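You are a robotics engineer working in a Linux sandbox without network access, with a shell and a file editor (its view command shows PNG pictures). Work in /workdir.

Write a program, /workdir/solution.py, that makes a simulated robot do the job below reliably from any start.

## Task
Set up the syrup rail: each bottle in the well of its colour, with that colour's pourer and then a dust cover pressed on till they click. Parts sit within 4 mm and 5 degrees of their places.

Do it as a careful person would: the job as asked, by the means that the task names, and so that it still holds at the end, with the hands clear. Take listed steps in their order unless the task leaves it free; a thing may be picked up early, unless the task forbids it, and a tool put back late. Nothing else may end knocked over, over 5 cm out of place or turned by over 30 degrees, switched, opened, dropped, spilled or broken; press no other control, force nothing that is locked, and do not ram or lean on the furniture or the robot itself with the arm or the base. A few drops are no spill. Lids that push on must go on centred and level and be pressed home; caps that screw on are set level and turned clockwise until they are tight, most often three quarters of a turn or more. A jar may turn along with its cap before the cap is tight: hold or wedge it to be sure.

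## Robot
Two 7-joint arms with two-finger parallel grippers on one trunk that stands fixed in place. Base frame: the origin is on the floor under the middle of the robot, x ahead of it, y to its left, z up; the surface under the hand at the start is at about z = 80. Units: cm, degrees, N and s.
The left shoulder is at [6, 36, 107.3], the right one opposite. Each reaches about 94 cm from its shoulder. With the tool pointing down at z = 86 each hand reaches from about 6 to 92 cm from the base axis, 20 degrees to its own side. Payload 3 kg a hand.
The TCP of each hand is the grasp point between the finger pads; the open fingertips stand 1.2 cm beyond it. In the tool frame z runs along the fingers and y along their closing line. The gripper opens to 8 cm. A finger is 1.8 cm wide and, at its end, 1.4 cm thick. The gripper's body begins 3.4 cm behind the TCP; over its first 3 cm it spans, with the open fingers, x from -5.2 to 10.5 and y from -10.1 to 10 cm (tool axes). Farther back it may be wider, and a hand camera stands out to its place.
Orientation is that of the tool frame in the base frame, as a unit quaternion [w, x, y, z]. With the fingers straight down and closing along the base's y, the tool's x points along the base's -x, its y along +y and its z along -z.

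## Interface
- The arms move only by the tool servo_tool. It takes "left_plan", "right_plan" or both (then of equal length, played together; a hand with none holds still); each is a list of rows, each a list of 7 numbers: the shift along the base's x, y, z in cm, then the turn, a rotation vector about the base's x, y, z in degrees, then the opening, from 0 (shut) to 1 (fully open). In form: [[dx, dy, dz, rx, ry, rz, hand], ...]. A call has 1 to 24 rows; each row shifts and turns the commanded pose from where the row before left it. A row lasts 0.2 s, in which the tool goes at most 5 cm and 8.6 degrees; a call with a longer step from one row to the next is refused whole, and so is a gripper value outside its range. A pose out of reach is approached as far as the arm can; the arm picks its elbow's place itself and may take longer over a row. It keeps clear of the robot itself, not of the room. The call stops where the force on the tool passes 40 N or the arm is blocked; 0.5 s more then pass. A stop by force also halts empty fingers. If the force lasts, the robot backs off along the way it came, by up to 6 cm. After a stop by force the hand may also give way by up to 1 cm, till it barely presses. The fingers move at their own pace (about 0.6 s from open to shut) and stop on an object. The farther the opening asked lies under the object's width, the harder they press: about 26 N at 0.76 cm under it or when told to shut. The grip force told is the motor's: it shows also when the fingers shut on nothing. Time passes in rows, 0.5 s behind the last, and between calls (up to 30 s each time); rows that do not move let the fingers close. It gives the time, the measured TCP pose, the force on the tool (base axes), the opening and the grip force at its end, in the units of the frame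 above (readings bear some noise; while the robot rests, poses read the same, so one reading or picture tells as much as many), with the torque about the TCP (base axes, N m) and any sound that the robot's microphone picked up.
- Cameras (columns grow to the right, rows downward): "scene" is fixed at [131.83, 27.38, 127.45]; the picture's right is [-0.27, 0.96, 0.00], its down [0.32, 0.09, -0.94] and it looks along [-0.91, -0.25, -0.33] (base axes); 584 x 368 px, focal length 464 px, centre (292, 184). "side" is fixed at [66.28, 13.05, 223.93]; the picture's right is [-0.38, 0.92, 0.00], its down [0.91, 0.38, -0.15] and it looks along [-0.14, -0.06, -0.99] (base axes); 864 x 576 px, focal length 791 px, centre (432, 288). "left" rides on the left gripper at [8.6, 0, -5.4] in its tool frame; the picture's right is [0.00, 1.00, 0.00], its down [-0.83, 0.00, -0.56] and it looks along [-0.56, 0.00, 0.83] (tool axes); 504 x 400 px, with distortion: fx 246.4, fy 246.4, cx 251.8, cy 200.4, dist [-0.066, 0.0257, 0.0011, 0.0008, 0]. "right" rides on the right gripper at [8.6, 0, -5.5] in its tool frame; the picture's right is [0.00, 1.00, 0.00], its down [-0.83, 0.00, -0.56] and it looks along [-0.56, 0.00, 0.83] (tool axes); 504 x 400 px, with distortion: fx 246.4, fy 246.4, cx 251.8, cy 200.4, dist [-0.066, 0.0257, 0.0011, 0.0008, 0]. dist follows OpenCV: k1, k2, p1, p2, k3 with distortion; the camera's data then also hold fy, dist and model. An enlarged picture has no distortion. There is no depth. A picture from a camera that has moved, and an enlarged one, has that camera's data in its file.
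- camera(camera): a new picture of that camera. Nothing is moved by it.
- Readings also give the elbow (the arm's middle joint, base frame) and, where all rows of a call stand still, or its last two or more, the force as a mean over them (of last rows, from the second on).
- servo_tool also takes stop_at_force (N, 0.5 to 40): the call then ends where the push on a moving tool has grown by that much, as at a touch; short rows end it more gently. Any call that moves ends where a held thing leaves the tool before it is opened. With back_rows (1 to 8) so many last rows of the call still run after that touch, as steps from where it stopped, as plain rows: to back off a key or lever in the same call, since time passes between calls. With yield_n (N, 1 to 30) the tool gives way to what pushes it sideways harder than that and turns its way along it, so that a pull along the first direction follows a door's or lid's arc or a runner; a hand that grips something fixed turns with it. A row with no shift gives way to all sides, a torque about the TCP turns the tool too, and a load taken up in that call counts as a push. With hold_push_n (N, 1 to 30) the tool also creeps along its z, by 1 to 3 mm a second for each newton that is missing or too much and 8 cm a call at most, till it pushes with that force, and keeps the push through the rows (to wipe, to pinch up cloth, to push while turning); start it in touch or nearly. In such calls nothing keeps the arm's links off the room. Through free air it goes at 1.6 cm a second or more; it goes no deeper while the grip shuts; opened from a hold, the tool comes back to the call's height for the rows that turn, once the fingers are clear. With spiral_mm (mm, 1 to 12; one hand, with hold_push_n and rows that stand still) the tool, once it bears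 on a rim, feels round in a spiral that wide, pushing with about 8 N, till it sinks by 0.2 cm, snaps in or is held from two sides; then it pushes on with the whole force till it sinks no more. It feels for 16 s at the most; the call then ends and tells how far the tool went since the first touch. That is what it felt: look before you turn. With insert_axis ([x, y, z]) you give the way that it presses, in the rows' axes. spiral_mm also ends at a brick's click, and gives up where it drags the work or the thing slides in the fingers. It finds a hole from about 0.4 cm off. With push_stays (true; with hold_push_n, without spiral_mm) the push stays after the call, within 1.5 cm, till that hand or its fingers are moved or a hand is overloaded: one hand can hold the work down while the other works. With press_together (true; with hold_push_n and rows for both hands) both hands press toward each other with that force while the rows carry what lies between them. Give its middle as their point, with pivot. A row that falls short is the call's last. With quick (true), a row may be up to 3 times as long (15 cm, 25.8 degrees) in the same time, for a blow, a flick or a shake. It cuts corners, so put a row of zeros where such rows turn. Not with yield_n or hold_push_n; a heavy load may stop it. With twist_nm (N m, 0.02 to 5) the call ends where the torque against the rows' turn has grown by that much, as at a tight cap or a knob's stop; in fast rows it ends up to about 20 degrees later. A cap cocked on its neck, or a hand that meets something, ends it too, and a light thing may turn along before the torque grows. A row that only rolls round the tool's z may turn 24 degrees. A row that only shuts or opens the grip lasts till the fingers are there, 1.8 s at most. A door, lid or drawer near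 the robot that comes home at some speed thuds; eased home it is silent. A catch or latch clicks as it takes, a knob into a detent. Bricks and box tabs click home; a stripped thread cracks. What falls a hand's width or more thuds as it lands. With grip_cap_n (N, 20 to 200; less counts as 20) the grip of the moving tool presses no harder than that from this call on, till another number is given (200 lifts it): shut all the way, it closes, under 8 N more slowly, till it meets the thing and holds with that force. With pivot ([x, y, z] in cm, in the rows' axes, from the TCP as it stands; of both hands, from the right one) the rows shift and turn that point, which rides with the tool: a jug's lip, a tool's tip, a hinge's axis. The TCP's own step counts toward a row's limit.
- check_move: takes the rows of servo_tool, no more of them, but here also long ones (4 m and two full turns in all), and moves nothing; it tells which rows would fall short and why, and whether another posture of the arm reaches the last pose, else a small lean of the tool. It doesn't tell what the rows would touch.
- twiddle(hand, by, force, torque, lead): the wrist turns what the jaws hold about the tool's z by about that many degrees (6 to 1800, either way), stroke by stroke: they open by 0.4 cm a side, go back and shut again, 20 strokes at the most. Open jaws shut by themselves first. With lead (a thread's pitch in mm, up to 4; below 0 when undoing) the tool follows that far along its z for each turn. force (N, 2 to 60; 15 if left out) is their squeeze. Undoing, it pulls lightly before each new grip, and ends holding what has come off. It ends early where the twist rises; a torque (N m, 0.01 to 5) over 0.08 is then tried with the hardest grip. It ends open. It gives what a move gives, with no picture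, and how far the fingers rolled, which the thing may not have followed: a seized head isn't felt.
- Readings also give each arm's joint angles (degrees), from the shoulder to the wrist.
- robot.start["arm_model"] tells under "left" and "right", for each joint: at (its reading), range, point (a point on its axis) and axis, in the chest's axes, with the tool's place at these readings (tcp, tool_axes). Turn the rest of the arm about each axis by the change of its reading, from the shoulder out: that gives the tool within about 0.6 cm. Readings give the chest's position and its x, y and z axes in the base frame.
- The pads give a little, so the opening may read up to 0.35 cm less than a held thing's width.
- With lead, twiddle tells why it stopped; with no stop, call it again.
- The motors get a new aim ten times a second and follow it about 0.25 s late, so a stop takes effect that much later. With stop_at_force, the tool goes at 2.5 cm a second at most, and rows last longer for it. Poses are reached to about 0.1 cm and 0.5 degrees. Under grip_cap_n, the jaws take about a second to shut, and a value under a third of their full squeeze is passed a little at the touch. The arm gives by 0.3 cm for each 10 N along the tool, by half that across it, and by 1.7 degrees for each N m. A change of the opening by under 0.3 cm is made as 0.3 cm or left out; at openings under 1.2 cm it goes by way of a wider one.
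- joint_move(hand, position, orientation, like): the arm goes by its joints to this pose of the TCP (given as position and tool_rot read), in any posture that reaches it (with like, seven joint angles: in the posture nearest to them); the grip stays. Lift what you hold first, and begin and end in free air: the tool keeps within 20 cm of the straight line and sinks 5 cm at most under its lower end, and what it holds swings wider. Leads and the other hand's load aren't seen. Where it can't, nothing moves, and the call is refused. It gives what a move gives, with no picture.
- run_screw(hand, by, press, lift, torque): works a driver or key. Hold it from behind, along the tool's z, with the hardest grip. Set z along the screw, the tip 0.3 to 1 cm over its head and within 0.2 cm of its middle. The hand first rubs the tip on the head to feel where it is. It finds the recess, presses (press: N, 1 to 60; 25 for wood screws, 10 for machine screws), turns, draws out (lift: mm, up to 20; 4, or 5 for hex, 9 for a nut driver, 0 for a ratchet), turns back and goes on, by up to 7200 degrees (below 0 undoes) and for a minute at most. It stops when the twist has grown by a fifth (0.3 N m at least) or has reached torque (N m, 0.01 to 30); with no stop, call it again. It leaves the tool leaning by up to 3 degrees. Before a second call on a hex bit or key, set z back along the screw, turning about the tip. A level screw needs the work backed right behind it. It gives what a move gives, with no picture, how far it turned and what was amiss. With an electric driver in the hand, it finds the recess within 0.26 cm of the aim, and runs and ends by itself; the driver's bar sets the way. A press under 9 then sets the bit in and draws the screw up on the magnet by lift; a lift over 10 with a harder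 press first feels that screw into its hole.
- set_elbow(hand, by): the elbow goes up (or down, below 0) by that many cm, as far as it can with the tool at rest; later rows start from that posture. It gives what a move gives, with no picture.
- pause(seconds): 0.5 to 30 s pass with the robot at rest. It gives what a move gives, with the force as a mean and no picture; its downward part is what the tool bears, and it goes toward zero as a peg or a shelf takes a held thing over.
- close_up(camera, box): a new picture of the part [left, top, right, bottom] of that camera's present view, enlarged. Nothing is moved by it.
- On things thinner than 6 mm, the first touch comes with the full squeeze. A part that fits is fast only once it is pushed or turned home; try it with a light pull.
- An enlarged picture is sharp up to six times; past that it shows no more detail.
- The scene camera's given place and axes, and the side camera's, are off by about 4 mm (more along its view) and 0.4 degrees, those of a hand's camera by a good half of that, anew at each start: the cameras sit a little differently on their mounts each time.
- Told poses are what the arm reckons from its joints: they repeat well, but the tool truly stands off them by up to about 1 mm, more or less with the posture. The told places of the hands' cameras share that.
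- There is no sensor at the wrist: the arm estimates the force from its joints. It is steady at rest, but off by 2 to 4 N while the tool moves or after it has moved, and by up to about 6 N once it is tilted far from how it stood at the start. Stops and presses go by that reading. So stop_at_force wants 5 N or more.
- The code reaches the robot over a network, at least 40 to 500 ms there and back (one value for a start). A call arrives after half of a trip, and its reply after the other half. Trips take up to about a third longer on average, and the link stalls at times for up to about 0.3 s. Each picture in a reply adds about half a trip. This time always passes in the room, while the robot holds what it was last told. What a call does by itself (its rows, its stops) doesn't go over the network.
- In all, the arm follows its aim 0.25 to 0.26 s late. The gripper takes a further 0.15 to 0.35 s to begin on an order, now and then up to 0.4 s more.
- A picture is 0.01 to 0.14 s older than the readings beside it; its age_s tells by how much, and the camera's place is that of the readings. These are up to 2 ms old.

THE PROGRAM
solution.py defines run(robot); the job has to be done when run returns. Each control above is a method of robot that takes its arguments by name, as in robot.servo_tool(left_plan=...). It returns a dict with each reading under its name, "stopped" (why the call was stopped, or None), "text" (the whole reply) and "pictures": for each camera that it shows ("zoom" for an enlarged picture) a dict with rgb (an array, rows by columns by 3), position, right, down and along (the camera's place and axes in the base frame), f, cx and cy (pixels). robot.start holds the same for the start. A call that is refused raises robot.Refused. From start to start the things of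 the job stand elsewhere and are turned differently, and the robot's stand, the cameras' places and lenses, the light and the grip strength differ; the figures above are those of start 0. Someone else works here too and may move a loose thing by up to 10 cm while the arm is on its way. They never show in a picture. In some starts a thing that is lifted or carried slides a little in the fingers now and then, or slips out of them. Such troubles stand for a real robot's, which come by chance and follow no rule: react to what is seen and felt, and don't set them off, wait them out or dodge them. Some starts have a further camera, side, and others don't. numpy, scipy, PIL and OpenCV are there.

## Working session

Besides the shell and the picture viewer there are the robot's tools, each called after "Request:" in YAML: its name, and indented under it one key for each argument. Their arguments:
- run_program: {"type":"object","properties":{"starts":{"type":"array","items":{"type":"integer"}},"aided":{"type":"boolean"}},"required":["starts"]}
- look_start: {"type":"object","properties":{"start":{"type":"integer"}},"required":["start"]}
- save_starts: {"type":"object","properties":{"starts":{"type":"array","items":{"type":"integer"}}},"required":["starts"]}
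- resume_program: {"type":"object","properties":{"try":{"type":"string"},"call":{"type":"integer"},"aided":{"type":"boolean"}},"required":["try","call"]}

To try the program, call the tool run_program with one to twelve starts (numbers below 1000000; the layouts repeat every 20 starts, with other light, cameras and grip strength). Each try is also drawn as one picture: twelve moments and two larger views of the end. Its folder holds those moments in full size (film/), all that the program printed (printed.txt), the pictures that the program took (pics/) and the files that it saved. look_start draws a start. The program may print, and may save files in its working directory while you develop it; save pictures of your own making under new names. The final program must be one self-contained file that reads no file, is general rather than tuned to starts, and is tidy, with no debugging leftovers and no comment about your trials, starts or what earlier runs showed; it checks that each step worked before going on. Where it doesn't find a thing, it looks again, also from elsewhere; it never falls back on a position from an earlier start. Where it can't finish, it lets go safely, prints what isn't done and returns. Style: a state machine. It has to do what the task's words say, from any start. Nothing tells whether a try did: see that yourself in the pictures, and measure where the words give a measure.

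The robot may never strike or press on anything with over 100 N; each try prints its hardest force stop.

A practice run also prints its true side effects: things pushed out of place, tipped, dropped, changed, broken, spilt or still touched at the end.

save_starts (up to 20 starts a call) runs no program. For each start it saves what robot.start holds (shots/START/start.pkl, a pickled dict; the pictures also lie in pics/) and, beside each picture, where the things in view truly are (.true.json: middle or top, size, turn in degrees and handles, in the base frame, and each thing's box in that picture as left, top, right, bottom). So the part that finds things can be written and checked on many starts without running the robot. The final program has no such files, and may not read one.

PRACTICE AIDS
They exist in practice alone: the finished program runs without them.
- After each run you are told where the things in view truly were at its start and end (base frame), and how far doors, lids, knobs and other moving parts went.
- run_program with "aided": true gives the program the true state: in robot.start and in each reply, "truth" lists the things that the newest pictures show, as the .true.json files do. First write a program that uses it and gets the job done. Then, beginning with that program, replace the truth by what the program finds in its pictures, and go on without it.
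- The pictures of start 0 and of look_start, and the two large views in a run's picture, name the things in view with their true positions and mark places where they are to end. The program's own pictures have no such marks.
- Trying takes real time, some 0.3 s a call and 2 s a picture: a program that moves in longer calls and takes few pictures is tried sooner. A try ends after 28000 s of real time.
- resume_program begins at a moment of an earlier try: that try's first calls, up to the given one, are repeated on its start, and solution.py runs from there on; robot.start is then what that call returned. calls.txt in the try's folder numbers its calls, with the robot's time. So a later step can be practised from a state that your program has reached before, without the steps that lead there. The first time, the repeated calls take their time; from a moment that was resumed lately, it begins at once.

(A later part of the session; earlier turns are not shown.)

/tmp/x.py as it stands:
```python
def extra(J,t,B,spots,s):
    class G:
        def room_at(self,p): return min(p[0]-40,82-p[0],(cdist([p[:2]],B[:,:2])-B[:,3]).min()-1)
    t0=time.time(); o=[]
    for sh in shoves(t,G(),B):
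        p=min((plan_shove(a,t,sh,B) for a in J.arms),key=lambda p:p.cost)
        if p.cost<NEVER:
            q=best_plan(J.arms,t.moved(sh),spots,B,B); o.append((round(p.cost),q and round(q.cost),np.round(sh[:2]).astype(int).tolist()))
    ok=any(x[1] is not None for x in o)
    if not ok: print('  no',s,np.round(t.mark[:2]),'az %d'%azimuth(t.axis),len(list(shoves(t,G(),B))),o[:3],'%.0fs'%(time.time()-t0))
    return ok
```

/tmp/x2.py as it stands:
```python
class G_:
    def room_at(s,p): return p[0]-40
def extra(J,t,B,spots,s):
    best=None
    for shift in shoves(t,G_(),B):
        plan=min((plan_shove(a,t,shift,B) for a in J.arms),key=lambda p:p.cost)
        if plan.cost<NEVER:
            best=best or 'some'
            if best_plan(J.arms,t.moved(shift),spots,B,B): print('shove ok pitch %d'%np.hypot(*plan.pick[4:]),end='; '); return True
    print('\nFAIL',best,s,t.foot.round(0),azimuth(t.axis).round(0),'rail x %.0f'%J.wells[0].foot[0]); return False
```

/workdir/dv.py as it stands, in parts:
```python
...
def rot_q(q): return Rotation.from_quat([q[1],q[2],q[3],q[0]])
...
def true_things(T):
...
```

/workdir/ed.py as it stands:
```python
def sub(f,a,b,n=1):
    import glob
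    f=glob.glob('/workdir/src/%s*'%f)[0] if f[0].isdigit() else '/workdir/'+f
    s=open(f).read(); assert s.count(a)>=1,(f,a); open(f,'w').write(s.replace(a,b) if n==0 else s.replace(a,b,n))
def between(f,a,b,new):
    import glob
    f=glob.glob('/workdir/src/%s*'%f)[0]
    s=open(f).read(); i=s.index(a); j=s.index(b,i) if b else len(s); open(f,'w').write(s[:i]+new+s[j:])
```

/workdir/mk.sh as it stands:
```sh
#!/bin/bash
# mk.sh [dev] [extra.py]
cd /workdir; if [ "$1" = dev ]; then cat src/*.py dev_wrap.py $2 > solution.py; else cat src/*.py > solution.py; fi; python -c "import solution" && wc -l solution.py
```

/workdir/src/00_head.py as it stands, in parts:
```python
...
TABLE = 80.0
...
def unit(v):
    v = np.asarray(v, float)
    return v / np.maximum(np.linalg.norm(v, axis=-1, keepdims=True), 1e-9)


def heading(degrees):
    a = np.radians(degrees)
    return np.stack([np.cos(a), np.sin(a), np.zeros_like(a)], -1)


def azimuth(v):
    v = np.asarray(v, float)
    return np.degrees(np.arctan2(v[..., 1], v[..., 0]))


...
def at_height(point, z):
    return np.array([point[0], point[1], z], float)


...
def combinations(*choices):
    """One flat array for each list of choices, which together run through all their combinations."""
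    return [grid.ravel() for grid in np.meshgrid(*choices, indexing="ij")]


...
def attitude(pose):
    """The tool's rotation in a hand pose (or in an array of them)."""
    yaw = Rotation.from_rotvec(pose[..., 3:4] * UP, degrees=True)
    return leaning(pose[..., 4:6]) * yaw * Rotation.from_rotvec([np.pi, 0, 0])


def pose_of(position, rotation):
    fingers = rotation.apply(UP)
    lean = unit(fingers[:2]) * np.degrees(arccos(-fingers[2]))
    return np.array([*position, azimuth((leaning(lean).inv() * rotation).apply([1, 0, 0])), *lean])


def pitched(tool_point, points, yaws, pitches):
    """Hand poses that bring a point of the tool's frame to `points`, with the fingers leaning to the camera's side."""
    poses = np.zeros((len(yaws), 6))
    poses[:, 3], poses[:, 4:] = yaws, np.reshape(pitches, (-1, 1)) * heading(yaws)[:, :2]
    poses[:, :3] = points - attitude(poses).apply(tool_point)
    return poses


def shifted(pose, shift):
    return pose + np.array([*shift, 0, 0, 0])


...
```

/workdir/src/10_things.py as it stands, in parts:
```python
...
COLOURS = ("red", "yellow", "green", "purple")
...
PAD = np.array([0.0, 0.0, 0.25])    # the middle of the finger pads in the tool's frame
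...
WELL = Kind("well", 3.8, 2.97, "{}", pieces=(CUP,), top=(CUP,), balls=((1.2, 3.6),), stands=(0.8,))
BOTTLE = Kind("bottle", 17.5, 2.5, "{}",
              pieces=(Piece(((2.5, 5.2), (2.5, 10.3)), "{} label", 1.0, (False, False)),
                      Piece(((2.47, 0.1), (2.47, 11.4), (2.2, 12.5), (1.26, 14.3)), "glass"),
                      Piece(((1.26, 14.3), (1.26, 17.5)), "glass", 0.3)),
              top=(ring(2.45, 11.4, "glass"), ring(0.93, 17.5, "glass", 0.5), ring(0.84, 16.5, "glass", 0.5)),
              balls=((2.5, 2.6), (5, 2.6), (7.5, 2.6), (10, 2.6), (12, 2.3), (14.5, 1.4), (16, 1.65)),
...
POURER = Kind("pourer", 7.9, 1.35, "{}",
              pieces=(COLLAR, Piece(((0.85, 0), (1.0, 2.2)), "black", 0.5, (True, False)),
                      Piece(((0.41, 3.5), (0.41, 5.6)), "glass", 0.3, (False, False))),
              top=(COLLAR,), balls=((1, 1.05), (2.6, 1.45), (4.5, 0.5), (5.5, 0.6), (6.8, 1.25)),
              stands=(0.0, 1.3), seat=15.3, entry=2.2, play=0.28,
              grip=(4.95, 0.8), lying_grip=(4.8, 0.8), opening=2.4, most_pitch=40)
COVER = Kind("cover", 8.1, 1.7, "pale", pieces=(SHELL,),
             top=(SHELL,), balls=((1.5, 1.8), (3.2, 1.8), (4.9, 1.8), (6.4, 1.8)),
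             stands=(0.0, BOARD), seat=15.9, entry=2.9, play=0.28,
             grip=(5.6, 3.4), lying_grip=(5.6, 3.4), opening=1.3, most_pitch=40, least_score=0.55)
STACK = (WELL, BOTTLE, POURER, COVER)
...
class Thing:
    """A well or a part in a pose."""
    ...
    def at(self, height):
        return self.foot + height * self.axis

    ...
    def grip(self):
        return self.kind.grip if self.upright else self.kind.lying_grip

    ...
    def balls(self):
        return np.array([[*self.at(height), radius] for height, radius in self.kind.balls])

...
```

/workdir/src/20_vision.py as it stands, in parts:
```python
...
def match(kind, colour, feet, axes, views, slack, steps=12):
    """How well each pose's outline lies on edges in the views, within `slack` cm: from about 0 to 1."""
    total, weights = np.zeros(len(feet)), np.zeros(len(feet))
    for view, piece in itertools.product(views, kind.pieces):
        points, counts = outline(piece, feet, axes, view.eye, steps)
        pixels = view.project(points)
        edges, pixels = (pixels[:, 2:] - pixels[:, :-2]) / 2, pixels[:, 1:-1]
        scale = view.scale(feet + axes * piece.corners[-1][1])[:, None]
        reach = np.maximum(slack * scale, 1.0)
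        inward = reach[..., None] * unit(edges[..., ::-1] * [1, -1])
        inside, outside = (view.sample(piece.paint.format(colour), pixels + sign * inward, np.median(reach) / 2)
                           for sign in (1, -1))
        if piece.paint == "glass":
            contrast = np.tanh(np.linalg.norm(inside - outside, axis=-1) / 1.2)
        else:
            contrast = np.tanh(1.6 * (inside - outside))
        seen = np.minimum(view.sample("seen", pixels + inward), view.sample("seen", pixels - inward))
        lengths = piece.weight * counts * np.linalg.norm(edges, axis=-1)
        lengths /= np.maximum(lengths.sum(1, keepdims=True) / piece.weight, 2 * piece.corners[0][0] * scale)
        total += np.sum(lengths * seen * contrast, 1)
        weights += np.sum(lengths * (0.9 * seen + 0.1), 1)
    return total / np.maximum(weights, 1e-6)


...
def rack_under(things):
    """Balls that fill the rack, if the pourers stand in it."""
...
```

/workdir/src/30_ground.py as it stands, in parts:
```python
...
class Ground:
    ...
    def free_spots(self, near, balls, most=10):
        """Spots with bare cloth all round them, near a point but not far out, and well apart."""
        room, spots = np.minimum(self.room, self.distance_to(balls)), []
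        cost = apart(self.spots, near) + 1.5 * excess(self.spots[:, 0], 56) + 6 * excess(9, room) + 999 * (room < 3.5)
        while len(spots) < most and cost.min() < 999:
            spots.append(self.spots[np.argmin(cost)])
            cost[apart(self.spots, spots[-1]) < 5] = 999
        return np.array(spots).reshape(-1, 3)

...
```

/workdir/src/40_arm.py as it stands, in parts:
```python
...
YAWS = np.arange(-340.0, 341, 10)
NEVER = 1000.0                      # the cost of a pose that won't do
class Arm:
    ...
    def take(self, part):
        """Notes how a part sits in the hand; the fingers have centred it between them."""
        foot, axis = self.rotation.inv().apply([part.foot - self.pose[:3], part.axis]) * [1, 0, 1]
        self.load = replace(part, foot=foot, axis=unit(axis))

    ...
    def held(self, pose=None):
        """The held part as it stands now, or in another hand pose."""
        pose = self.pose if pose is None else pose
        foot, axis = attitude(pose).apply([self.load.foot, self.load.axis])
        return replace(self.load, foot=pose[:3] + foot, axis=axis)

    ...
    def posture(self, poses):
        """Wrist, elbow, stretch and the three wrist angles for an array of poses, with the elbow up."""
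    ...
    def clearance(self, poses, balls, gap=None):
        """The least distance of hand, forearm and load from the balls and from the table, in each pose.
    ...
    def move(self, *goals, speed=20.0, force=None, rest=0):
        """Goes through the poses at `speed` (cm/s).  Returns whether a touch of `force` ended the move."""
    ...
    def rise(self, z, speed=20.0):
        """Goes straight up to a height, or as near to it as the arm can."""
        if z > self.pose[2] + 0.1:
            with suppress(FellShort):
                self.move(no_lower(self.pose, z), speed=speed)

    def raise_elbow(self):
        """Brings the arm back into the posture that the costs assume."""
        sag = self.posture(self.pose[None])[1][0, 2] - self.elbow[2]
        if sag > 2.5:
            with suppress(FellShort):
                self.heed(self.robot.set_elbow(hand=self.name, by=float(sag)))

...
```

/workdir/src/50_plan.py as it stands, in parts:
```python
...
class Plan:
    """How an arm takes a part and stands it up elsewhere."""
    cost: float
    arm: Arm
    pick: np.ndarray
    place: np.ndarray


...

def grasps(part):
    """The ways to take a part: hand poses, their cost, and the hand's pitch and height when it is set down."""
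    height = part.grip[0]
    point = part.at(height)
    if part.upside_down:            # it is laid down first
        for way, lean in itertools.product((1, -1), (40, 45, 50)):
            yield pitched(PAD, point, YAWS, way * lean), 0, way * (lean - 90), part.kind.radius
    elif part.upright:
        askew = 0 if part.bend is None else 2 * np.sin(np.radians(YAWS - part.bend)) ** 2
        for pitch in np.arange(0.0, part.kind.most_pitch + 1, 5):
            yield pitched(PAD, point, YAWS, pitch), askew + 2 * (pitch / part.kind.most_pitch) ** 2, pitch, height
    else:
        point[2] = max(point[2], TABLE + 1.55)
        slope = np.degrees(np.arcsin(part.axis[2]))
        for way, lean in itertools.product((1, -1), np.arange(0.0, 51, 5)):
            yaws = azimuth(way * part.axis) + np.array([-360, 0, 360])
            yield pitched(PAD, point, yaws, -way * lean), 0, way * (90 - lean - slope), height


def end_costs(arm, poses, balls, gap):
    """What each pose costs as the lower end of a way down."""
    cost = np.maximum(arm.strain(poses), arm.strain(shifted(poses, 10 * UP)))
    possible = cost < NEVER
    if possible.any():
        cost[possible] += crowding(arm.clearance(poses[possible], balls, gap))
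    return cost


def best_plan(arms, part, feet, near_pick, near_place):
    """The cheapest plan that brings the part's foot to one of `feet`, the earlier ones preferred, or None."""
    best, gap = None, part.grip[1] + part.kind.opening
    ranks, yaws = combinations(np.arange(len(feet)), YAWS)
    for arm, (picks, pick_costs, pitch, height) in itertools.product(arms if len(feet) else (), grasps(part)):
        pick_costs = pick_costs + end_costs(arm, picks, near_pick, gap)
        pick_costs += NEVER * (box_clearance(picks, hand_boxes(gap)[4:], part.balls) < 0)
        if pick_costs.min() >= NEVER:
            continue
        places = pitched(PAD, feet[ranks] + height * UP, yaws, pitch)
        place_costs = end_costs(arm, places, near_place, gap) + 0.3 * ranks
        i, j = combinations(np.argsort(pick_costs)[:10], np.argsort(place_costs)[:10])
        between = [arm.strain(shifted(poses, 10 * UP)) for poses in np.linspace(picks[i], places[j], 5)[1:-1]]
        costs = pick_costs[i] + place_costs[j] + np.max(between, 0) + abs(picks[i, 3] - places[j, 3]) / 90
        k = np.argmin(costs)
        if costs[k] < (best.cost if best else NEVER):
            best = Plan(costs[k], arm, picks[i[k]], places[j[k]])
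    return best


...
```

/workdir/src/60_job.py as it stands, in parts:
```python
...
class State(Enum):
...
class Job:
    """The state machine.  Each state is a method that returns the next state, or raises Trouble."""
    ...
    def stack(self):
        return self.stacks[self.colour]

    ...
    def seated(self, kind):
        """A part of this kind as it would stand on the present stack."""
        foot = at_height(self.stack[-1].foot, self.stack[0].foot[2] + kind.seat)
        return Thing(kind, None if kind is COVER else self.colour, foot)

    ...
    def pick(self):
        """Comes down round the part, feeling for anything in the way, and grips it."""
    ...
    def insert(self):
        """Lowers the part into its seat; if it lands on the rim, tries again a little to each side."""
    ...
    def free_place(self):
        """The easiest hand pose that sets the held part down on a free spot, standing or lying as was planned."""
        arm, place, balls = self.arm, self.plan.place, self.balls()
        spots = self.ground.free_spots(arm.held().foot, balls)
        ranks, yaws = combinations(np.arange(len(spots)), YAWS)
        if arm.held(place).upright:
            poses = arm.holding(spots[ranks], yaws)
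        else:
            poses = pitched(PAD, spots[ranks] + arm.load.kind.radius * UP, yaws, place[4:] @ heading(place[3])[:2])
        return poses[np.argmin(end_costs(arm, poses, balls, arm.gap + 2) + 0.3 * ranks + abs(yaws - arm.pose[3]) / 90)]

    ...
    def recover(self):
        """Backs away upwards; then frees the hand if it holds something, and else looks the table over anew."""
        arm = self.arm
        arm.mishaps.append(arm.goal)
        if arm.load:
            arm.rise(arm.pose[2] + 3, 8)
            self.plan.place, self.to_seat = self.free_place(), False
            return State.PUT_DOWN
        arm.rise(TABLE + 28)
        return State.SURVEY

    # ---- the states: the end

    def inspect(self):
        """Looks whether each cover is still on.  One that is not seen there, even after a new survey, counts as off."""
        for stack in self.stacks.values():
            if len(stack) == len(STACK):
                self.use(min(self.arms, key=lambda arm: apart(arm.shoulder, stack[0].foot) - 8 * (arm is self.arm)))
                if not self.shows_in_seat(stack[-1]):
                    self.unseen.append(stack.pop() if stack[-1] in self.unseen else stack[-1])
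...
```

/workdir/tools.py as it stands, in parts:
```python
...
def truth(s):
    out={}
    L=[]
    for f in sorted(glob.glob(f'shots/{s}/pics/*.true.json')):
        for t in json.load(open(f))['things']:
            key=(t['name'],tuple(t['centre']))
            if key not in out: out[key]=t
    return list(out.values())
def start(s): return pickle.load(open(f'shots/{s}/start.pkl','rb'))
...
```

```bash
cd /workdir && awk '/#(17[5-9]|1[89][0-9]|2[0-9][0-9]|3[0-3][0-9]) |yellow pourer@/' runs/022_start29/log.txt | grep -v "PRINT\|above\|hover\|TAKE_ST" | cut -c1-190; grep -E "^3(2[5-9]|3[0-9]);" runs/022_start29/joints.txt | cut -d';' -f1-4,6; echo;  awk '/#(28[5-9]|29[0-9]|3[0-6][0-9]) /' runs/022_start24/log.txt | grep -v "PRINT\|above\|hover\|TAKE_ST" | cut -c1-190 | head -16
```

```text
   yellow pourer@[54.59, -20.74, 81.3] s0.55 
 280.4 #158 CHOOSE > LOCATE yellow yellow pourer@[54.59, -20.74, 81.3] s0.55 cpu0
 288.9 #164 LOCATE > PICK yellow pourer@[54.54, -20.68, 81.3] s0.90 b171 err[0.04, 0.02, -0.05] tilt0 yellow left cost 2.4 pitch 10 yaws -50 20  cpu1
 314.4 #175      !  thud  z 94.22 F -1.1 gap 3.32 
 314.4 #175 INJECTED drop yellow pourer open [48.02, 6.82, 94.22, 170.25, -39.31, -1.46]
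 318.2 #177 TRACE > SURVEY cpu0
   yellow pourer@[46.66, 6.8, 81.35] ax[1.0, 0.03, 0.0] s0.72 cpu7
 358.4 #197 CHOOSE > LOCATE yellow yellow pourer@[46.66, 6.8, 81.35] ax[1.0, 0.03, 0.0] s0.72 cpu0
 390.7 #211 SHOVE > SURVEY cpu4
 396.5 #213      !   ['row 1'] z 118.31 F 0.0 gap 0.0 [-163.3, 57.2, 146.5, 139.8, -27.4, 92.2, -94.1]
 403.0 #214      joint_move [-13.5, -46.5, -15.2, 141.4, -10.9, 84.3, -113.2]
   yellow pourer@[47.02, 1.61, 81.35] ax[0.99, 0.15, 0.0] s0.67 cpu8
 424.5 #231 CHOOSE > LOCATE yellow yellow pourer@[47.02, 1.61, 81.35] ax[0.99, 0.15, 0.0] s0.67 cpu0
 460.6 #244 SHOVE > SURVEY cpu4
   yellow pourer@[48.37, -3.69, 81.35] ax[0.92, 0.4, 0.0] s0.59 cpu8
 497.5 #262 CHOOSE > LOCATE yellow yellow pourer@[48.37, -3.69, 81.35] ax[0.92, 0.4, 0.0] s0.59 cpu0
 530.2 #277 SHOVE > SURVEY cpu2
 536.1 #279      !   ['row 1'] z 118.33 F -0.5 gap 0.0 [-163.5, 57.3, 146.9, 140.0, -27.3, 92.1, -94.1]
 542.8 #280      joint_move [-13.3, -46.8, -15.0, 141.6, -10.9, 84.2, -112.5]
   yellow pourer@[46.85, 1.13, 81.35] ax[0.96, 0.28, 0.0] s0.67 
 566.6 #297 CHOOSE > LOCATE green green pourer@[51.85, -38.56, 81.3] s0.46 cpu0
 578.1 #303 LOCATE > PICK green pourer@[51.92, -38.53, 81.3] s0.91 b169 err[0.12, -0.03, -0.05] tilt0 green right cost 0.4 pitch 0 yaws -210 -210  cpu2
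 588.8 #307 PICK > CARRY 0.82 z 86.54 cpu0
 602.1 #312      hold gap 0.82 true off [0.15, -0.03, -0.01] tilt 15 / 15
 611.5 #318      !  snap  z 100.82 F 31.5 gap 0.82 
 615.4 #320 CHOOSE > LOCATE purple purple pourer@[53.63, -26.63, 81.3] s0.49 cpu0
 622.0 #328 LOCATE > PICK purple pourer@[53.66, -26.62, 81.3] s0.90 b175 err[0.06, -0.02, -0.05] tilt0 purple right cost 0.5 pitch 5 yaws -180 -150  cpu1
 630.6 #332 PICK > CARRY 0.82 z 86.51 cpu0
 636.1 #335      !   ['row 10 (row 10: the arm is stretched; short by 1.3 cm and 1.0 degrees)'] z 111.98 F -1.0 gap 0.82 [44.2, 51.7, 13.6, 30.9, -21.9, 125.6, 56.5]
 637.1 #336      !   ['row 1 (row 1: the arm is stretched; short by 0.8 cm and 0.0 degrees)'] z 112.71 F -2.0 gap 0.82 [47.9, 51.9, 2.3, 28.8, -14.1, 126.2, 54.2]
 638.0 #337      !   ['row 1 (row 1: the arm is stretched; short by 1.2 cm and 0.0 degrees)'] z 113.01 F -1.9 gap 0.82 [50.8, 50.5, -6.3, 31.0, -8.1, 125.1, 52.5]
 638.0 #337 PUT_DOWN RAISED FellShort('the right arm fell short')
 638.8 #338      !   ['row 1 (row 1: the arm is stretched; short by 0.9 cm and 0.0 degrees)'] z 113.63 F -1.7 gap 0.82 [51.1, 52.6, -8.3, 26.3, -6.8, 127.8, 51.6]
 639.8 #339      !   ['row 1 (row 1: the arm is stretched; short by 1.2 cm and 0.0 degrees)'] z 114.07 F -1.4 gap 0.82 [52.4, 51.3, -11.5, 28.5, -4.6, 126.9, 51.1]
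 639.8 #339 PUT_DOWN RAISED FellShort('the right arm fell short')
326;LOCATE;right;[58.87, -29.72, 98.19];[6.8, 12.5, -3.7, 113.7, 12.1, 71.2, 27.5]
329;PICK;right;[53.65, -26.61, 91.55];[10.8, 5.5, 0.2, 136.3, 1.3, 42.9, 9.8]
331;PICK;right;[53.69, -26.62, 86.51];[10.7, 12.2, 0.3, 136.5, 1.5, 36.5, 9.7]
332;PICK;right;[53.69, -26.63, 86.51];[10.7, 12.2, 0.3, 136.5, 1.5, 36.5, 9.7]
333;PICK;right;[53.66, -26.65, 108.06];[10.3, -8.0, 0.5, 125.3, 1.1, 68.0, 10.3]
334;PICK;right;[53.68, -26.64, 111.92];[10.3, -9.5, 0.5, 121.1, 1.0, 73.6, 10.4]
335;PICK;right;[52.5, 9.85, 111.98];[44.2, 51.7, 13.6, 30.9, -21.9, 125.6, 56.5]
336;RECOVER;right;[52.45, 9.62, 112.71];[47.9, 51.9, 2.3, 28.8, -14.1, 126.2, 54.2]
337;PUT_DOWN;right;[52.39, 9.49, 113.01];[50.8, 50.5, -6.3, 31.0, -8.1, 125.1, 52.5]
338;RECOVER;right;[52.23, 9.34, 113.63];[51.1, 52.6, -8.3, 26.3, -6.8, 127.8, 51.6]
339;PUT_DOWN;right;[52.14, 9.28, 114.07];[52.4, 51.3, -11.5, 28.5, -4.6, 126.9, 51.1]

 517.0 #285 LOCATE > PICK yellow pourer@[52.26, 4.43, 81.27] ax[0.25, 0.97, 0.05] s0.73 err[0.05, 0.14, 0.19] tilt92 yellow left cost 1.9 pitch 66 yaws 75 110 to spot [50.07862313 17.2839847
 524.8 #289 PICK > PUT_DOWN 0.74 z 81.83 cpu0
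 535.0 #294      !  12 (left ):  changed by as much as was as   z 85.08 F -1.2 gap 0.72 
 538.1 #296 CHOOSE > LOCATE yellow yellow pourer@[49.93, 17.58, 80.22] s0.73 cpu0
 542.6 #302 LOCATE > PICK yellow pourer@[50.05, 17.55, 80.0] s0.86 b63 err[-0.05, 0.05, -0.05] tilt0 yellow left cost 0.4 pitch 0 yaws 60 60  cpu1
 551.5 #306 PICK > CARRY 0.83 z 85.14 cpu0
 557.9 #310      hold gap 0.83 true off [-0.08, -0.04, 0.07] tilt 15 / 15
 564.6 #315      !  12 (left ):  changed by as much as was as   z 101.38 F -1.5 gap 0.83 
 566.7 #316      !  7 (left ):  changed by as much as was ask snap  z 101.23 F -0.5 gap 0.83 
 573.6 #319 CHOOSE > LOCATE green green pourer@[51.24, -35.34, 81.3] s0.41 cpu0
 577.8 #325 LOCATE > PICK green pourer@[51.29, -35.36, 81.3] s0.90 b173 err[-0.01, -0.06, -0.05] tilt0 green right cost 3.4 pitch 15 yaws -150 20  cpu2
 587.8 #330 PICK > CARRY 0.83 z 86.48 cpu0
 594.4 #333      !   ['row 11 (row 11: the arm is stretched; short by 0.6 cm and 0.0 degrees)'] z 111.97 F -0.8 gap 0.83 [45.1, 51.7, -5.9, 30.5, -6.6, 128.3, 35.7]
 596.1 #334      !   ['row 1 (row 1: the arm is stretched; short by 0.9 cm and 0.0 degrees)'] z 112.6 F -0.6 gap 0.83 [45.1, 52.6, -6.1, 27.9, -6.5, 129.9, 35.5]
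 596.9 #335      !   ['row 1 (row 1: the arm is stretched; short by 1.2 cm and 0.0 degrees)'] z 112.89 F -0.2 gap 0.83 [45.2, 52.6, -6.3, 27.5, -6.4, 130.3, 35.4]
 596.9 #335 PUT_DOWN RAISED FellShort('the right arm fell short')
```

```bash
cd /workdir && cat > t30.py <<'E'
from dv import *
class R: pass
kind={k.name:k for k in STACK}[sys.argv[1]]
for s in(9,18,4):
    r=R(); r.start=start(s); J=Job(r); T=true_things(truth(s))
    for a in J.arms: a.gap=0
    J.stacks={t.colour:[t] for t in T if t.kind is WELL}
    for c in COLOURS:
        J.colour=c
        for k in STACK[1:max(2,STACK.index(kind)+(c!='red'))]: J.stack.append(J.seated(k))
    B=np.r_[J.balls(),rack_under(T)]; spots=np.array([[47,y,80.] for y in(-6,2,10,18)])
    for y in(-4,6,16):
        o=''
        for az in range(0,360,30):
            ax=heading(float(az)); t=Thing(kind,'red',np.array([47,y,80+kind.radius])-ax*kind.grip[0],ax); p=best_plan(J.arms,t,spots,B,B); o+=' %3s'%('-' if not p else '%s%.0f'%(p.arm.name[0],p.cost))
        print(kind.name,s,'y%3d'%y,o)
E
echo "             " $(seq -f '%3g' 0 30 330); (python t30.py pourer > /tmp/o1 & python t30.py cover > /tmp/o2; wait; cat /tmp/o1 /tmp/o2)
```

```text
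              0 30 60 90 120 150 180 210 240 270 300 330
pourer 9 y -4    - l13   -   -  l8  r7  l6  l7  r6   -   - r13
pourer 9 y  6    -  l6   -  l9  l6  r6  r5  l8  r7   - r12 r12
pourer 9 y 16  r10  l3  l4  l3  l7  r6  r3  r5  r6  r4  r3  r9
pourer 18 y -4  r10   -  l3  l9  r7  r7  l5  l6  r6  r4  r5  r6
pourer 18 y  6    -   - l11   -  r9  r7  r5  l7  r7   -   -   -
pourer 18 y 16    -   -   -   -  l8  r6  r3  r5  r7   -   -   -
pourer 4 y -4   r2  l2  l2  l3  l5  r6  l5  l6  r5  r3  r7  r2
pourer 4 y  6   r2  l2  l2  l3  l5  r5  r4  l6  l6  r3  r2  r2
pourer 4 y 16   r2  l2  l2  l3  l6  r5  r2  r4  r5  r2  r2  r2
cover 9 y -4    -  l7 l11   -  r5  r5  l5  l5  l5   -   -  r7
cover 9 y  6    -  l5   -  r7  r5  r5  r4  r5  l5   -  r6  r7
cover 9 y 16   r7  l2  l3  l3  r6  r4  r3  r3  r3  r3  r2  r6
cover 18 y -4   r7 l10  l2  l8  r4  r5  l4  l4  r5  r4  r4  r4
cover 18 y  6    -   -  l7   -  r9  r5  r4  l5  r5   -   -  r9
cover 18 y 16    - r10   -   -  r5  r4  r3  r3  r6   -   -  r9
cover 4 y -4   r2  l2  l2  r3  r3  r4  l4  l3  r4  r3  r3  r1
cover 4 y  6   r2  l2  l2  r3  r3  r3  r3  l4  l3  r2  r1  r1
cover 4 y 16   r2  l2  l2  l3  r3  r3  r2  r2  r2  r1  r1  r1
```

```bash
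cd /workdir && cat > /tmp/e.py <<'E'
from ed import *
between('50','def grasps(part):','def end_costs(','''def grasps(part):
    """The ways to take a part: hand poses and their cost, then the hand's yaws, pitch and height as it is set down.

    What is set down lying gets its top turned towards the robot, since it is easiest to stand up from there."""
    height = part.grip[0]
    point, flat = part.at(height), max(part.kind.radius, 1.55)
    homeward = {way: YAWS[way * heading(YAWS)[:, 0] < -0.8] for way in (1, -1)}
    if part.upside_down:
        for way, lean in itertools.product((1, -1), (40, 45, 50)):
            yield pitched(PAD, point, YAWS, way * lean), 0, homeward[-way], way * (lean - 90), flat
    elif part.upright:
        askew = 0 if part.bend is None else 2 * np.sin(np.radians(YAWS - part.bend)) ** 2
        for pitch in np.arange(0.0, part.kind.most_pitch + 1, 5):
            cost = askew + 2 * (pitch / part.kind.most_pitch) ** 2
            yield pitched(PAD, point, YAWS, pitch), cost, YAWS, pitch, height
    else:
        point[2] = max(point[2], TABLE + flat)
        slope = np.degrees(np.arcsin(part.axis[2]))
        for way, lean in itertools.product((1, -1), np.arange(-40.0, 51, 5)):
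            picks = pitched(PAD, point, azimuth(way * part.axis) + np.array([-360, 0, 360]), -way * lean)
            if lean >= 0:
                yield picks, 0, YAWS, way * (90 - lean - slope), height
            if lean % 10 == 0:      # only to lay it down again in a better place
                yield picks, 30 + (lean / 20) ** 2, homeward[way], -way * (lean + slope), flat


''')
sub('50','''    ranks, yaws = combinations(np.arange(len(feet)), YAWS)
    for arm, (picks, pick_costs, pitch, height) in itertools.product(arms if len(feet) else (), grasps(part)):
''','''    for arm, (picks, pick_costs, yaws, pitch, height) in itertools.product(arms if len(feet) else (), grasps(part)):
''')
sub('50','''        if pick_costs.min() >= NEVER:
            continue
''','''        if pick_costs.min() >= (best.cost if best else NEVER):
            continue
        ranks, yaws = combinations(np.arange(len(feet)), yaws)
''')
sub('50','"""How an arm takes a part and stands it up elsewhere."""','"""How an arm takes a part and sets it down elsewhere."""')
sub('50','"""The cheapest plan that brings the part\'s foot to one of `feet`, the earlier ones preferred, or None."""','"""The cheapest plan that brings the part to one of the `spots`, the earlier ones preferred, or None."""')
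between('50','def best_plan(','    """The cheapest','def best_plan(arms, part, spots, near_pick, near_place):\n')
sub('50','len(feet)','len(spots)',0); sub('50','feet[ranks]','spots[ranks]')
sub('40','''    def raise_elbow(self):''','''    def draw_in(self, balls):
        """Brings a hand that is at the end of its reach nearer to the shoulder, if the way is clear."""
        stretch = self.posture(self.pose[None])[2][0]
        goal = shifted(self.pose, (stretch - 62) * unit(at_height(self.shoulder - self.pose[:3], 0)))
        if stretch > 68 and self.clearance(np.linspace(self.pose, goal, 10), balls).min() > 0:
            self.move(goal, speed=8)

    def raise_elbow(self):''')
between('60','''        arm.mishaps.append(arm.goal)''','    # ---- the states: the end','''        arm.mishaps.append(arm.goal)
        arm.rise(arm.pose[2] + 3 if arm.load else TABLE + 28, 8)
        arm.draw_in(self.balls())
        if not arm.load:
            return State.SURVEY
        self.plan.place, self.to_seat = self.free_place(), False
        return State.PUT_DOWN

''')
E
PYTHONPATH=. python /tmp/e.py && cat > /tmp/t.py <<'E'
import sys; sys.path.insert(0,'/workdir')
from dv import *
class R: pass
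r=R(); r.start=start(9); J=Job(r); T=true_things(truth(9)); J.stacks={t.colour:[t] for t in T if t.kind is WELL}
for c in COLOURS: J.colour=c; J.stack.append(J.seated(BOTTLE))
B=J.balls(); spots=np.array([[47,y,80.] for y in(6,-2,14)])
for t in (Thing(POURER,'red',np.array([46.66,6.8,81.35]),unit([1,.03,0])),Thing(POURER,'red',np.array([46.66,6.8,81.35]),unit([1,.03,.2])),Thing(COVER,None,np.array([47,6.8,80]),upside_down=True)):
    t0=time.time(); p=best_plan(J.arms,t,spots,B,B); a=p.arm; a.pose=p.pick; a.rotation=attitude(p.pick); a.take(t); h=a.held(p.place); a.load=None
    print(a.name,'%.1f'%p.cost,p.pick.round(1),p.place.round(1),'-> foot',h.foot.round(1),'axis',h.axis.round(2),'%.1fs'%(time.time()-t0))
for l in open('runs/022_start29/joints.txt'):
    x=l.strip().split(';')
    if x[0] in('335','336','339','400'): p=pose_of(eval(x[3]),rot_q(eval(x[4]))); print(p.round(0),J.arms[1].posture(p[None])[2])
E
python /tmp/t.py; sed -i 's/^class G_:/class G_:/' /tmp/x2.py; (python t22.py pourer 50 /tmp/x2.py > /tmp/o1 & python t22.py cover 50 /tmp/x2.py > /tmp/o2; wait; cat /tmp/o1 /tmp/o2 | grep -v '^$' | cut -c1-200)
```

```text
right 33.4 [  51.4    6.9   81.8 -178.3   10.     0.3] [47.  14.  81.8 20.  -9.4 -3.4] -> foot [51.5 15.6 81.4] axis [-0.94 -0.34  0.  ] 0.2s
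right 32.8 [  51.3    6.9   82.5 -178.3   10.     0.3] [ 47.   14.   81.8 -30.    1.1  -0.7] -> foot [51.2 11.6 81.6] axis [-0.87  0.5   0.  ] 0.2s
shove ok pitch 40; 
FAIL None 3 [73.  2. 81.] 162.0 rail x 68
shove ok pitch 20; shove ok pitch 9; shove ok pitch 20; shove ok pitch 20; 
FAIL None 0 [67.  3. 81.] -72.0 rail x 63
shove ok pitch 40; 
FAIL None 3 [72.  3. 81.] -7.0 rail x 68
shove ok pitch 0; shove ok pitch 20; shove ok pitch 20; shove ok pitch 30; shove ok pitch 40; shove ok pitch 10; shove ok pitch 30; shove ok pitch 20; shove ok pitch 20; 
FAIL None 7 [56. 11. 81.] -117.0 rail x 59
pourer 0.92
shove ok pitch 10; 
FAIL some 2 [71.  7. 82.] 86.0 rail x 60
shove ok pitch 30; 
FAIL some 6 [57.  7. 82.] -65.0 rail x 66
FAIL None 8 [66.  9. 82.] -55.0 rail x 62
shove ok pitch 10; shove ok pitch 20; 
FAIL None 9 [65.  2. 82.] 23.0 rail x 63
shove ok pitch 40; 
FAIL some 6 [57. -5. 82.] -92.0 rail x 66
shove ok pitch 20; shove ok pitch 29; 
FAIL some 5 [57. -6. 82.] 72.0 rail x 61
shove ok pitch 0; 
FAIL some 6 [ 75. -12.  82.] 142.0 rail x 66
shove ok pitch 0; shove ok pitch 30; shove ok pitch 9; shove ok pitch 10; 
FAIL some 6 [70. -4. 82.] -80.0 rail x 66
FAIL None 1 [57. -2. 82.] 82.0 rail x 59
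shove ok pitch 30; cover 0.82Traceback (most recent call last):
  File "/tmp/t.py", line 8, in <module>
    t0=time.time(); p=best_plan(J.arms,t,spots,B,B); a=p.arm; a.pose=p.pick; a.rotation=attitude(p.pick); a.take(t); h=a.held(p.place); a.load=None
                                                       ^^^^^
AttributeError: 'NoneType' object has no attribute 'arm'
```

```bash
cd /workdir && cat > /tmp/e.py <<'E'
from ed import *
between('50','def grasps(part):','def end_costs(','''def grasps(part):
    """The ways to take a part: hand poses and their cost, then the hand's yaws, pitch and height as it is set down."""
    height = part.grip[0]
    point, flat = part.at(height), max(part.kind.radius, 1.55)
    if part.upside_down:            # it is laid down first
        for way, lean in itertools.product((1, -1), (40, 45, 50)):
            yield pitched(PAD, point, YAWS, way * lean), 0, YAWS, way * (lean - 90), flat
    elif part.upright:
        askew = 0 if part.bend is None else 2 * np.sin(np.radians(YAWS - part.bend)) ** 2
        for pitch in np.arange(0.0, part.kind.most_pitch + 1, 5):
            cost = askew + 2 * (pitch / part.kind.most_pitch) ** 2
            yield pitched(PAD, point, YAWS, pitch), cost, YAWS, pitch, height
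    else:
        point[2] = max(point[2], TABLE + flat)
        slope = np.degrees(np.arcsin(part.axis[2]))
        for way, lean in itertools.product((1, -1), np.arange(-40.0, 51, 5)):
            picks = pitched(PAD, point, azimuth(way * part.axis) + np.array([-360, 0, 360]), -way * lean)
            if lean >= 0:
                yield picks, 0, YAWS, way * (90 - lean - slope), height
            if lean % 10 == 0:      # it is first laid down with its top towards the robot, where it is easy to stand up
                homeward = YAWS[way * heading(YAWS)[:, 0] < -0.8]
                yield picks, 30 + (lean / 20) ** 2, homeward, -way * (lean + slope), flat


''')
E
PYTHONPATH=. python /tmp/e.py && python /tmp/t.py;  awk 'length>120{print FILENAME":"FNR": "length}' src/*.py
```

```text
right 33.4 [  51.4    6.9   81.8 -178.3   10.     0.3] [47.  14.  81.8 20.  -9.4 -3.4] -> foot [51.5 15.6 81.4] axis [-0.94 -0.34  0.  ] 0.2s
right 32.8 [  51.3    6.9   82.5 -178.3   10.     0.3] [ 47.   14.   81.8 -30.    1.1  -0.7] -> foot [51.2 11.6 81.6] axis [-0.87  0.5   0.  ] 0.2s
left 5.2 [ 47.    7.   85.8  90.   -0.  -45. ] [46.9 -2.2 81.9 70.  15.4 42.3] -> foot [48.9  3.3 81.7] axis [-0.34 -0.94 -0.  ] 0.1s
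[ 52.  10. 112. 170. -10. -28.] [71.90328696]
[ 52.  10. 113. 170. -10. -27.] [71.88622864]
[ 52.   9. 114. 170. -10. -27.] [71.94599323]
[ 49.   5. 125. 173.  -9. -26.] [71.93640744]
```

```bash
cd /workdir && ./mk.sh dev x.py
```

```text
1593 solution.py
```

Request:
run_program:
  starts: [29,24,38,32]
  aided: true

```text
start 29: the program ran to its end; ended at 969 s after 557 calls; force stops 0; side effects: none; picture: runs/023_start29/film.png
truly, at the start (base frame, cm): syrup rail middle [60.6, 8.5, 82.3], turned -100.0 degrees; grenadine syrup bottle middle [60.0, 32.9, 89.6], turned -79.0 degrees; honey syrup bottle middle [50.5, 41.4, 89.6], turned -99.0 degrees; mint syrup bottle middle [59.5, 41.9, 89.6], turned -82.0 degrees; violet syrup bottle middle [51.0, 32.4, 89.6], turned -91.0 degrees; red pourer middle [52.7, -32.5, 85.3], turned -99.0 degrees; clear dust cover middle [62.9, -21.9, 84.9], turned -99.0 degrees; yellow pourer middle [54.5, -20.7, 85.3], turned -99.0 degrees; clear dust cover middle [62.0, -27.9, 84.9], turned -99.0 degrees; green pourer middle [51.8, -38.5, 85.3], turned -99.0 degrees; clear dust cover middle [61.1, -33.8, 84.9], turned -99.0 degrees; purple pourer middle [53.6, -26.6, 85.3], turned -99.0 degrees; clear dust cover middle [60.3, -39.7, 84.9], turned -99.0 degrees; pourer board middle [57.6, -30.2, 81.7], turned -99.0 degrees; shot glass middle [73.0, -38.0, 83.0], turned -90.0 degrees; highball glass middle [82.0, -46.0, 87.3], turned -90.0 degrees
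truly, at the end (base frame, cm): syrup rail middle [60.6, 8.5, 82.3], turned -100.0 degrees; grenadine syrup bottle middle [62.7, 20.3, 89.5], turned -80.0 degrees; honey syrup bottle middle [61.3, 12.6, 89.5], turned -97.0 degrees; mint syrup bottle middle [59.9, 4.5, 89.5], turned -79.0 degrees; violet syrup bottle middle [58.6, -3.2, 89.5], turned -91.0 degrees; red pourer middle [62.7, 20.3, 100.1], turned -39.0 degrees; clear dust cover middle [62.7, 20.3, 100.8], turned 12.0 degrees; yellow pourer middle [61.3, 12.6, 100.1], turned 132.0 degrees; clear dust cover middle [61.3, 12.6, 100.8], turned 76.0 degrees; green pourer middle [59.9, 4.5, 100.1], turned -119.0 degrees; clear dust cover middle [59.9, 4.5, 100.8], turned -98.0 degrees; purple pourer middle [58.6, -3.2, 100.1], turned 123.0 degrees; clear dust cover middle [58.6, -3.2, 100.8], turned 162.0 degrees

start 24: the program ran to its end; ended at 1232 s after 727 calls; force stops 0; side effects: none; picture: runs/023_start24/film.png
truly, at the start (base frame, cm): syrup rail middle [69.5, 6.1, 82.3], turned -91.0 degrees; grenadine syrup bottle middle [58.5, 30.4, 89.6], turned -87.0 degrees; honey syrup bottle middle [50.3, 40.1, 89.6], turned -107.0 degrees; mint syrup bottle middle [59.2, 39.3, 89.6], turned -90.0 degrees; violet syrup bottle middle [49.5, 31.1, 89.6], turned -99.0 degrees; red pourer middle [51.8, -29.2, 85.3], turned -93.0 degrees; clear dust cover middle [61.0, -17.8, 84.9], turned -93.0 degrees; yellow pourer middle [52.5, -17.3, 85.3], turned -93.0 degrees; clear dust cover middle [60.6, -23.8, 84.9], turned -93.0 degrees; green pourer middle [51.4, -35.2, 85.3], turned -93.0 degrees; clear dust cover middle [60.3, -29.7, 84.9], turned -93.0 degrees; purple pourer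 middle [52.1, -23.2, 85.3], turned -93.0 degrees; clear dust cover middle [59.9, -35.7, 84.9], turned -93.0 degrees; bottle cap middle [90.1, 33.5, 111.2], turned -102.0 degrees; bottle cap middle [71.5, 46.4, 91.6], turned -80.0 degrees; syrup bottle board middle [54.4, 35.2, 80.4], turned -95.0 degrees
truly, at the end (base frame, cm): syrup rail middle [69.5, 6.1, 82.3], turned -91.0 degrees; grenadine syrup bottle middle [69.9, 18.1, 89.5], turned -89.0 degrees; honey syrup bottle middle [69.6, 10.0, 89.5], turned -107.0 degrees; mint syrup bottle middle [69.4, 2.2, 89.5], turned -91.0 degrees; violet syrup bottle middle [69.2, -6.0, 89.5], turned -138.0 degrees; red pourer middle [69.9, 18.1, 100.1], turned -45.0 degrees; clear dust cover middle [69.9, 18.1, 100.8], turned -28.0 degrees; yellow pourer middle [69.6, 10.0, 100.1], turned -36.0 degrees; clear dust cover middle [69.4, 2.2, 100.8], turned -39.0 degrees; green pourer middle [69.4, 2.2, 100.1], turned -127.0 degrees; clear dust cover middle [69.6, 10.0, 100.8], turned 28.0 degrees; purple pourer middle [69.2, -6.0, 100.1], turned -126.0 degrees; clear dust cover middle [69.2, -6.0, 100.8], turned -93.0 degrees

start 38: the program ran to its end; ended at 999 s after 597 calls; force stops 1, the hardest at 42 N; side effects: none; picture: runs/023_start38/film.png
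truly, at the start (base frame, cm): syrup rail middle [59.6, 4.3, 82.3], turned -79.0 degrees; grenadine syrup bottle middle [60.9, 33.3, 89.6], turned -72.0 degrees; honey syrup bottle middle [50.5, 40.6, 89.6], turned -92.0 degrees; mint syrup bottle middle [59.4, 42.2, 89.6], turned -75.0 degrees; violet syrup bottle middle [52.1, 31.7, 89.6], turned -84.0 degrees; red pourer middle [54.0, -33.6, 85.3], turned -92.0 degrees; clear dust cover middle [62.9, -21.9, 84.9], turned -92.0 degrees; yellow pourer middle [54.4, -21.6, 85.3], turned -92.0 degrees; clear dust cover middle [62.7, -27.9, 84.9], turned -92.0 degrees; green pourer middle [53.8, -39.6, 85.3], turned -92.0 degrees; clear dust cover middle [62.5, -33.9, 84.9], turned -92.0 degrees; purple pourer middle [54.2, -27.6, 85.3], turned -92.0 degrees; clear dust cover middle [62.3, -39.9, 84.9], turned -92.0 degrees; syrup bottle board middle [55.7, 36.9, 80.4], turned -80.0 degrees; bottle cap middle [71.5, 46.4, 91.6], turned -80.0 degrees; pourer board middle [58.6, -30.7, 81.7], turned -92.0 degrees
truly, at the end (base frame, cm): syrup rail middle [59.6, 4.4, 82.3], turned -79.0 degrees; grenadine syrup bottle middle [57.3, 16.1, 89.5], turned -74.0 degrees; honey syrup bottle middle [58.8, 8.2, 89.5], turned -88.0 degrees; mint syrup bottle middle [60.3, 0.3, 89.5], turned -75.0 degrees; violet syrup bottle middle [62.0, -7.3, 89.5], turned -84.0 degrees; red pourer middle [57.3, 16.1, 100.1], turned -5.0 degrees; clear dust cover middle [62.0, -7.3, 100.8], turned -136.0 degrees; yellow pourer middle [58.8, 8.2, 100.1], turned -172.0 degrees; clear dust cover middle [57.3, 16.1, 100.8], turned -22.0 degrees; green pourer middle [60.3, 0.3, 100.1], turned -102.0 degrees; clear dust cover middle [58.8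, 8.2, 100.8], turned -175.0 degrees; purple pourer middle [62.0, -7.3, 100.1], turned -112.0 degrees; clear dust cover middle [60.3, 0.3, 100.8], turned -93.0 degrees

start 32: the program ran to its end; ended at 1096 s after 609 calls; force stops 0; side effects: none; picture: runs/023_start32/film.png
truly, at the start (base frame, cm): syrup rail middle [63.7, 6.1, 82.3], turned -107.0 degrees; grenadine syrup bottle middle [60.3, 33.3, 89.6], turned -70.0 degrees; honey syrup bottle middle [49.7, 40.3, 89.6], turned -90.0 degrees; mint syrup bottle middle [58.5, 42.1, 89.6], turned -73.0 degrees; violet syrup bottle middle [51.5, 31.5, 89.6], turned -82.0 degrees; red pourer middle [54.4, -33.9, 85.3], turned -75.0 degrees; clear dust cover middle [59.5, -20.1, 84.9], turned -75.0 degrees; yellow pourer middle [51.3, -22.3, 85.3], turned -75.0 degrees; clear dust cover middle [61.0, -25.9, 84.9], turned -75.0 degrees; green pourer middle [56.0, -39.7, 85.3], turned -75.0 degrees; clear dust cover middle [62.6, -31.7, 84.9], turned -75.0 degrees; purple pourer middle [52.8, -28.1, 85.3], turned -75.0 degrees; clear dust cover middle [64.2, -37.5, 84.9], turned -75.0 degrees; pourer board middle [58.0, -29.8, 81.7], turned -75.0 degrees; syrup bottle board middle [55.0, 36.8, 80.4], turned -78.0 degrees; bottle cap middle [71.5, 46.4, 91.6], turned -80.0 degrees
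truly, at the end (base frame, cm): syrup rail middle [63.7, 6.1, 82.3], turned -107.0 degrees; grenadine syrup bottle middle [67.1, 17.6, 89.5], turned -67.0 degrees; honey syrup bottle middle [64.9, 9.8, 89.5], turned -91.0 degrees; mint syrup bottle middle [62.5, 2.4, 89.5], turned -74.0 degrees; violet syrup bottle middle [60.0, -5.5, 89.5], turned -83.0 degrees; red pourer middle [67.1, 17.6, 100.1], turned -45.0 degrees; clear dust cover middle [67.1, 17.6, 100.8], turned 141.0 degrees; yellow pourer middle [64.9, 9.8, 100.1], turned -35.0 degrees; clear dust cover middle [64.9, 9.8, 100.8], turned 6.0 degrees; green pourer middle [62.5, 2.4, 100.1], turned -156.0 degrees; clear dust cover middle [62.5, 2.4, 100.8], turned -48.0 degrees; purple pourer middle [60.0, -5.5, 100.1], turned -156.0 degrees; clear dust cover middle [60.0, -5.5, 100.8], turned -113.0 degrees
```

```bash
cd /workdir && python ev2.py 023 | cut -c1-330
```

```text
== 023_start24 The syrup rail is set up. 
  #175 DROP yellow pourer near; #210 shove; #233 aside(s0.73 tilt92 cost 36.0); #253 aside(s0.72 tilt92 cost 6.2); 
  #325 CARRY:the purple pourer slipped out of the right hand; 
  #357 CARRY:the purple pourer slipped out of the right hand; 
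  #389 CARRY:the purple pourer slipped out of the right hand; 
  #517 DROP cover seat; 
  #546 DROP cover near; flip; #623 aside(s0.99 tilt90 cost 31.9); #641 aside(s0.99 tilt90 cost 1.9); 
  #648 PUT_DOWN:the cover slipped out of the left hand; #677 aside(s0.99 tilt90 cost 1.8)
== 023_start29 The syrup rail is set up. 
  #172 DROP yellow pourer open; #198 aside(s0.72 tilt92 cost 34.1); #219 aside(s0.73 tilt92 cost 3.9); 
  #227 PUT_DOWN:the yellow pourer slipped out of the left hand; 
  #314 DROP purple pourer near; 
  #404 DROP cover near; 
  #476 DROP cover seat
== 023_start32 The syrup rail is set up. 
  #198 DROP green pourer open; #224 aside(s0.68 tilt92 cost 2.8); 
  #274 DROP purple pourer near; #303 aside(s0.74 tilt92 cost 5.9); 
  #358 DROP cover near; 
  #448 CARRY:the cover slipped out of the right hand; 
  #479 CARRY:the cover slipped out of the left hand; 
  #520 DROP cover seat; 
  #548 DROP cover open
== 023_start38 The syrup rail is set up. 
  #148 DROP red pourer open; #182 shove; #205 aside(s0.73 tilt92 cost 5.9); 
  #258 DROP yellow pourer near; #348 HARD; 
  #366 DROP cover open; 
  #427 DROP cover near; flip; #509 aside(s0.92 tilt90 cost 35.9); #532 aside(s1.00 tilt90 cost 4.4); 
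  #570 DROP cover seat
```

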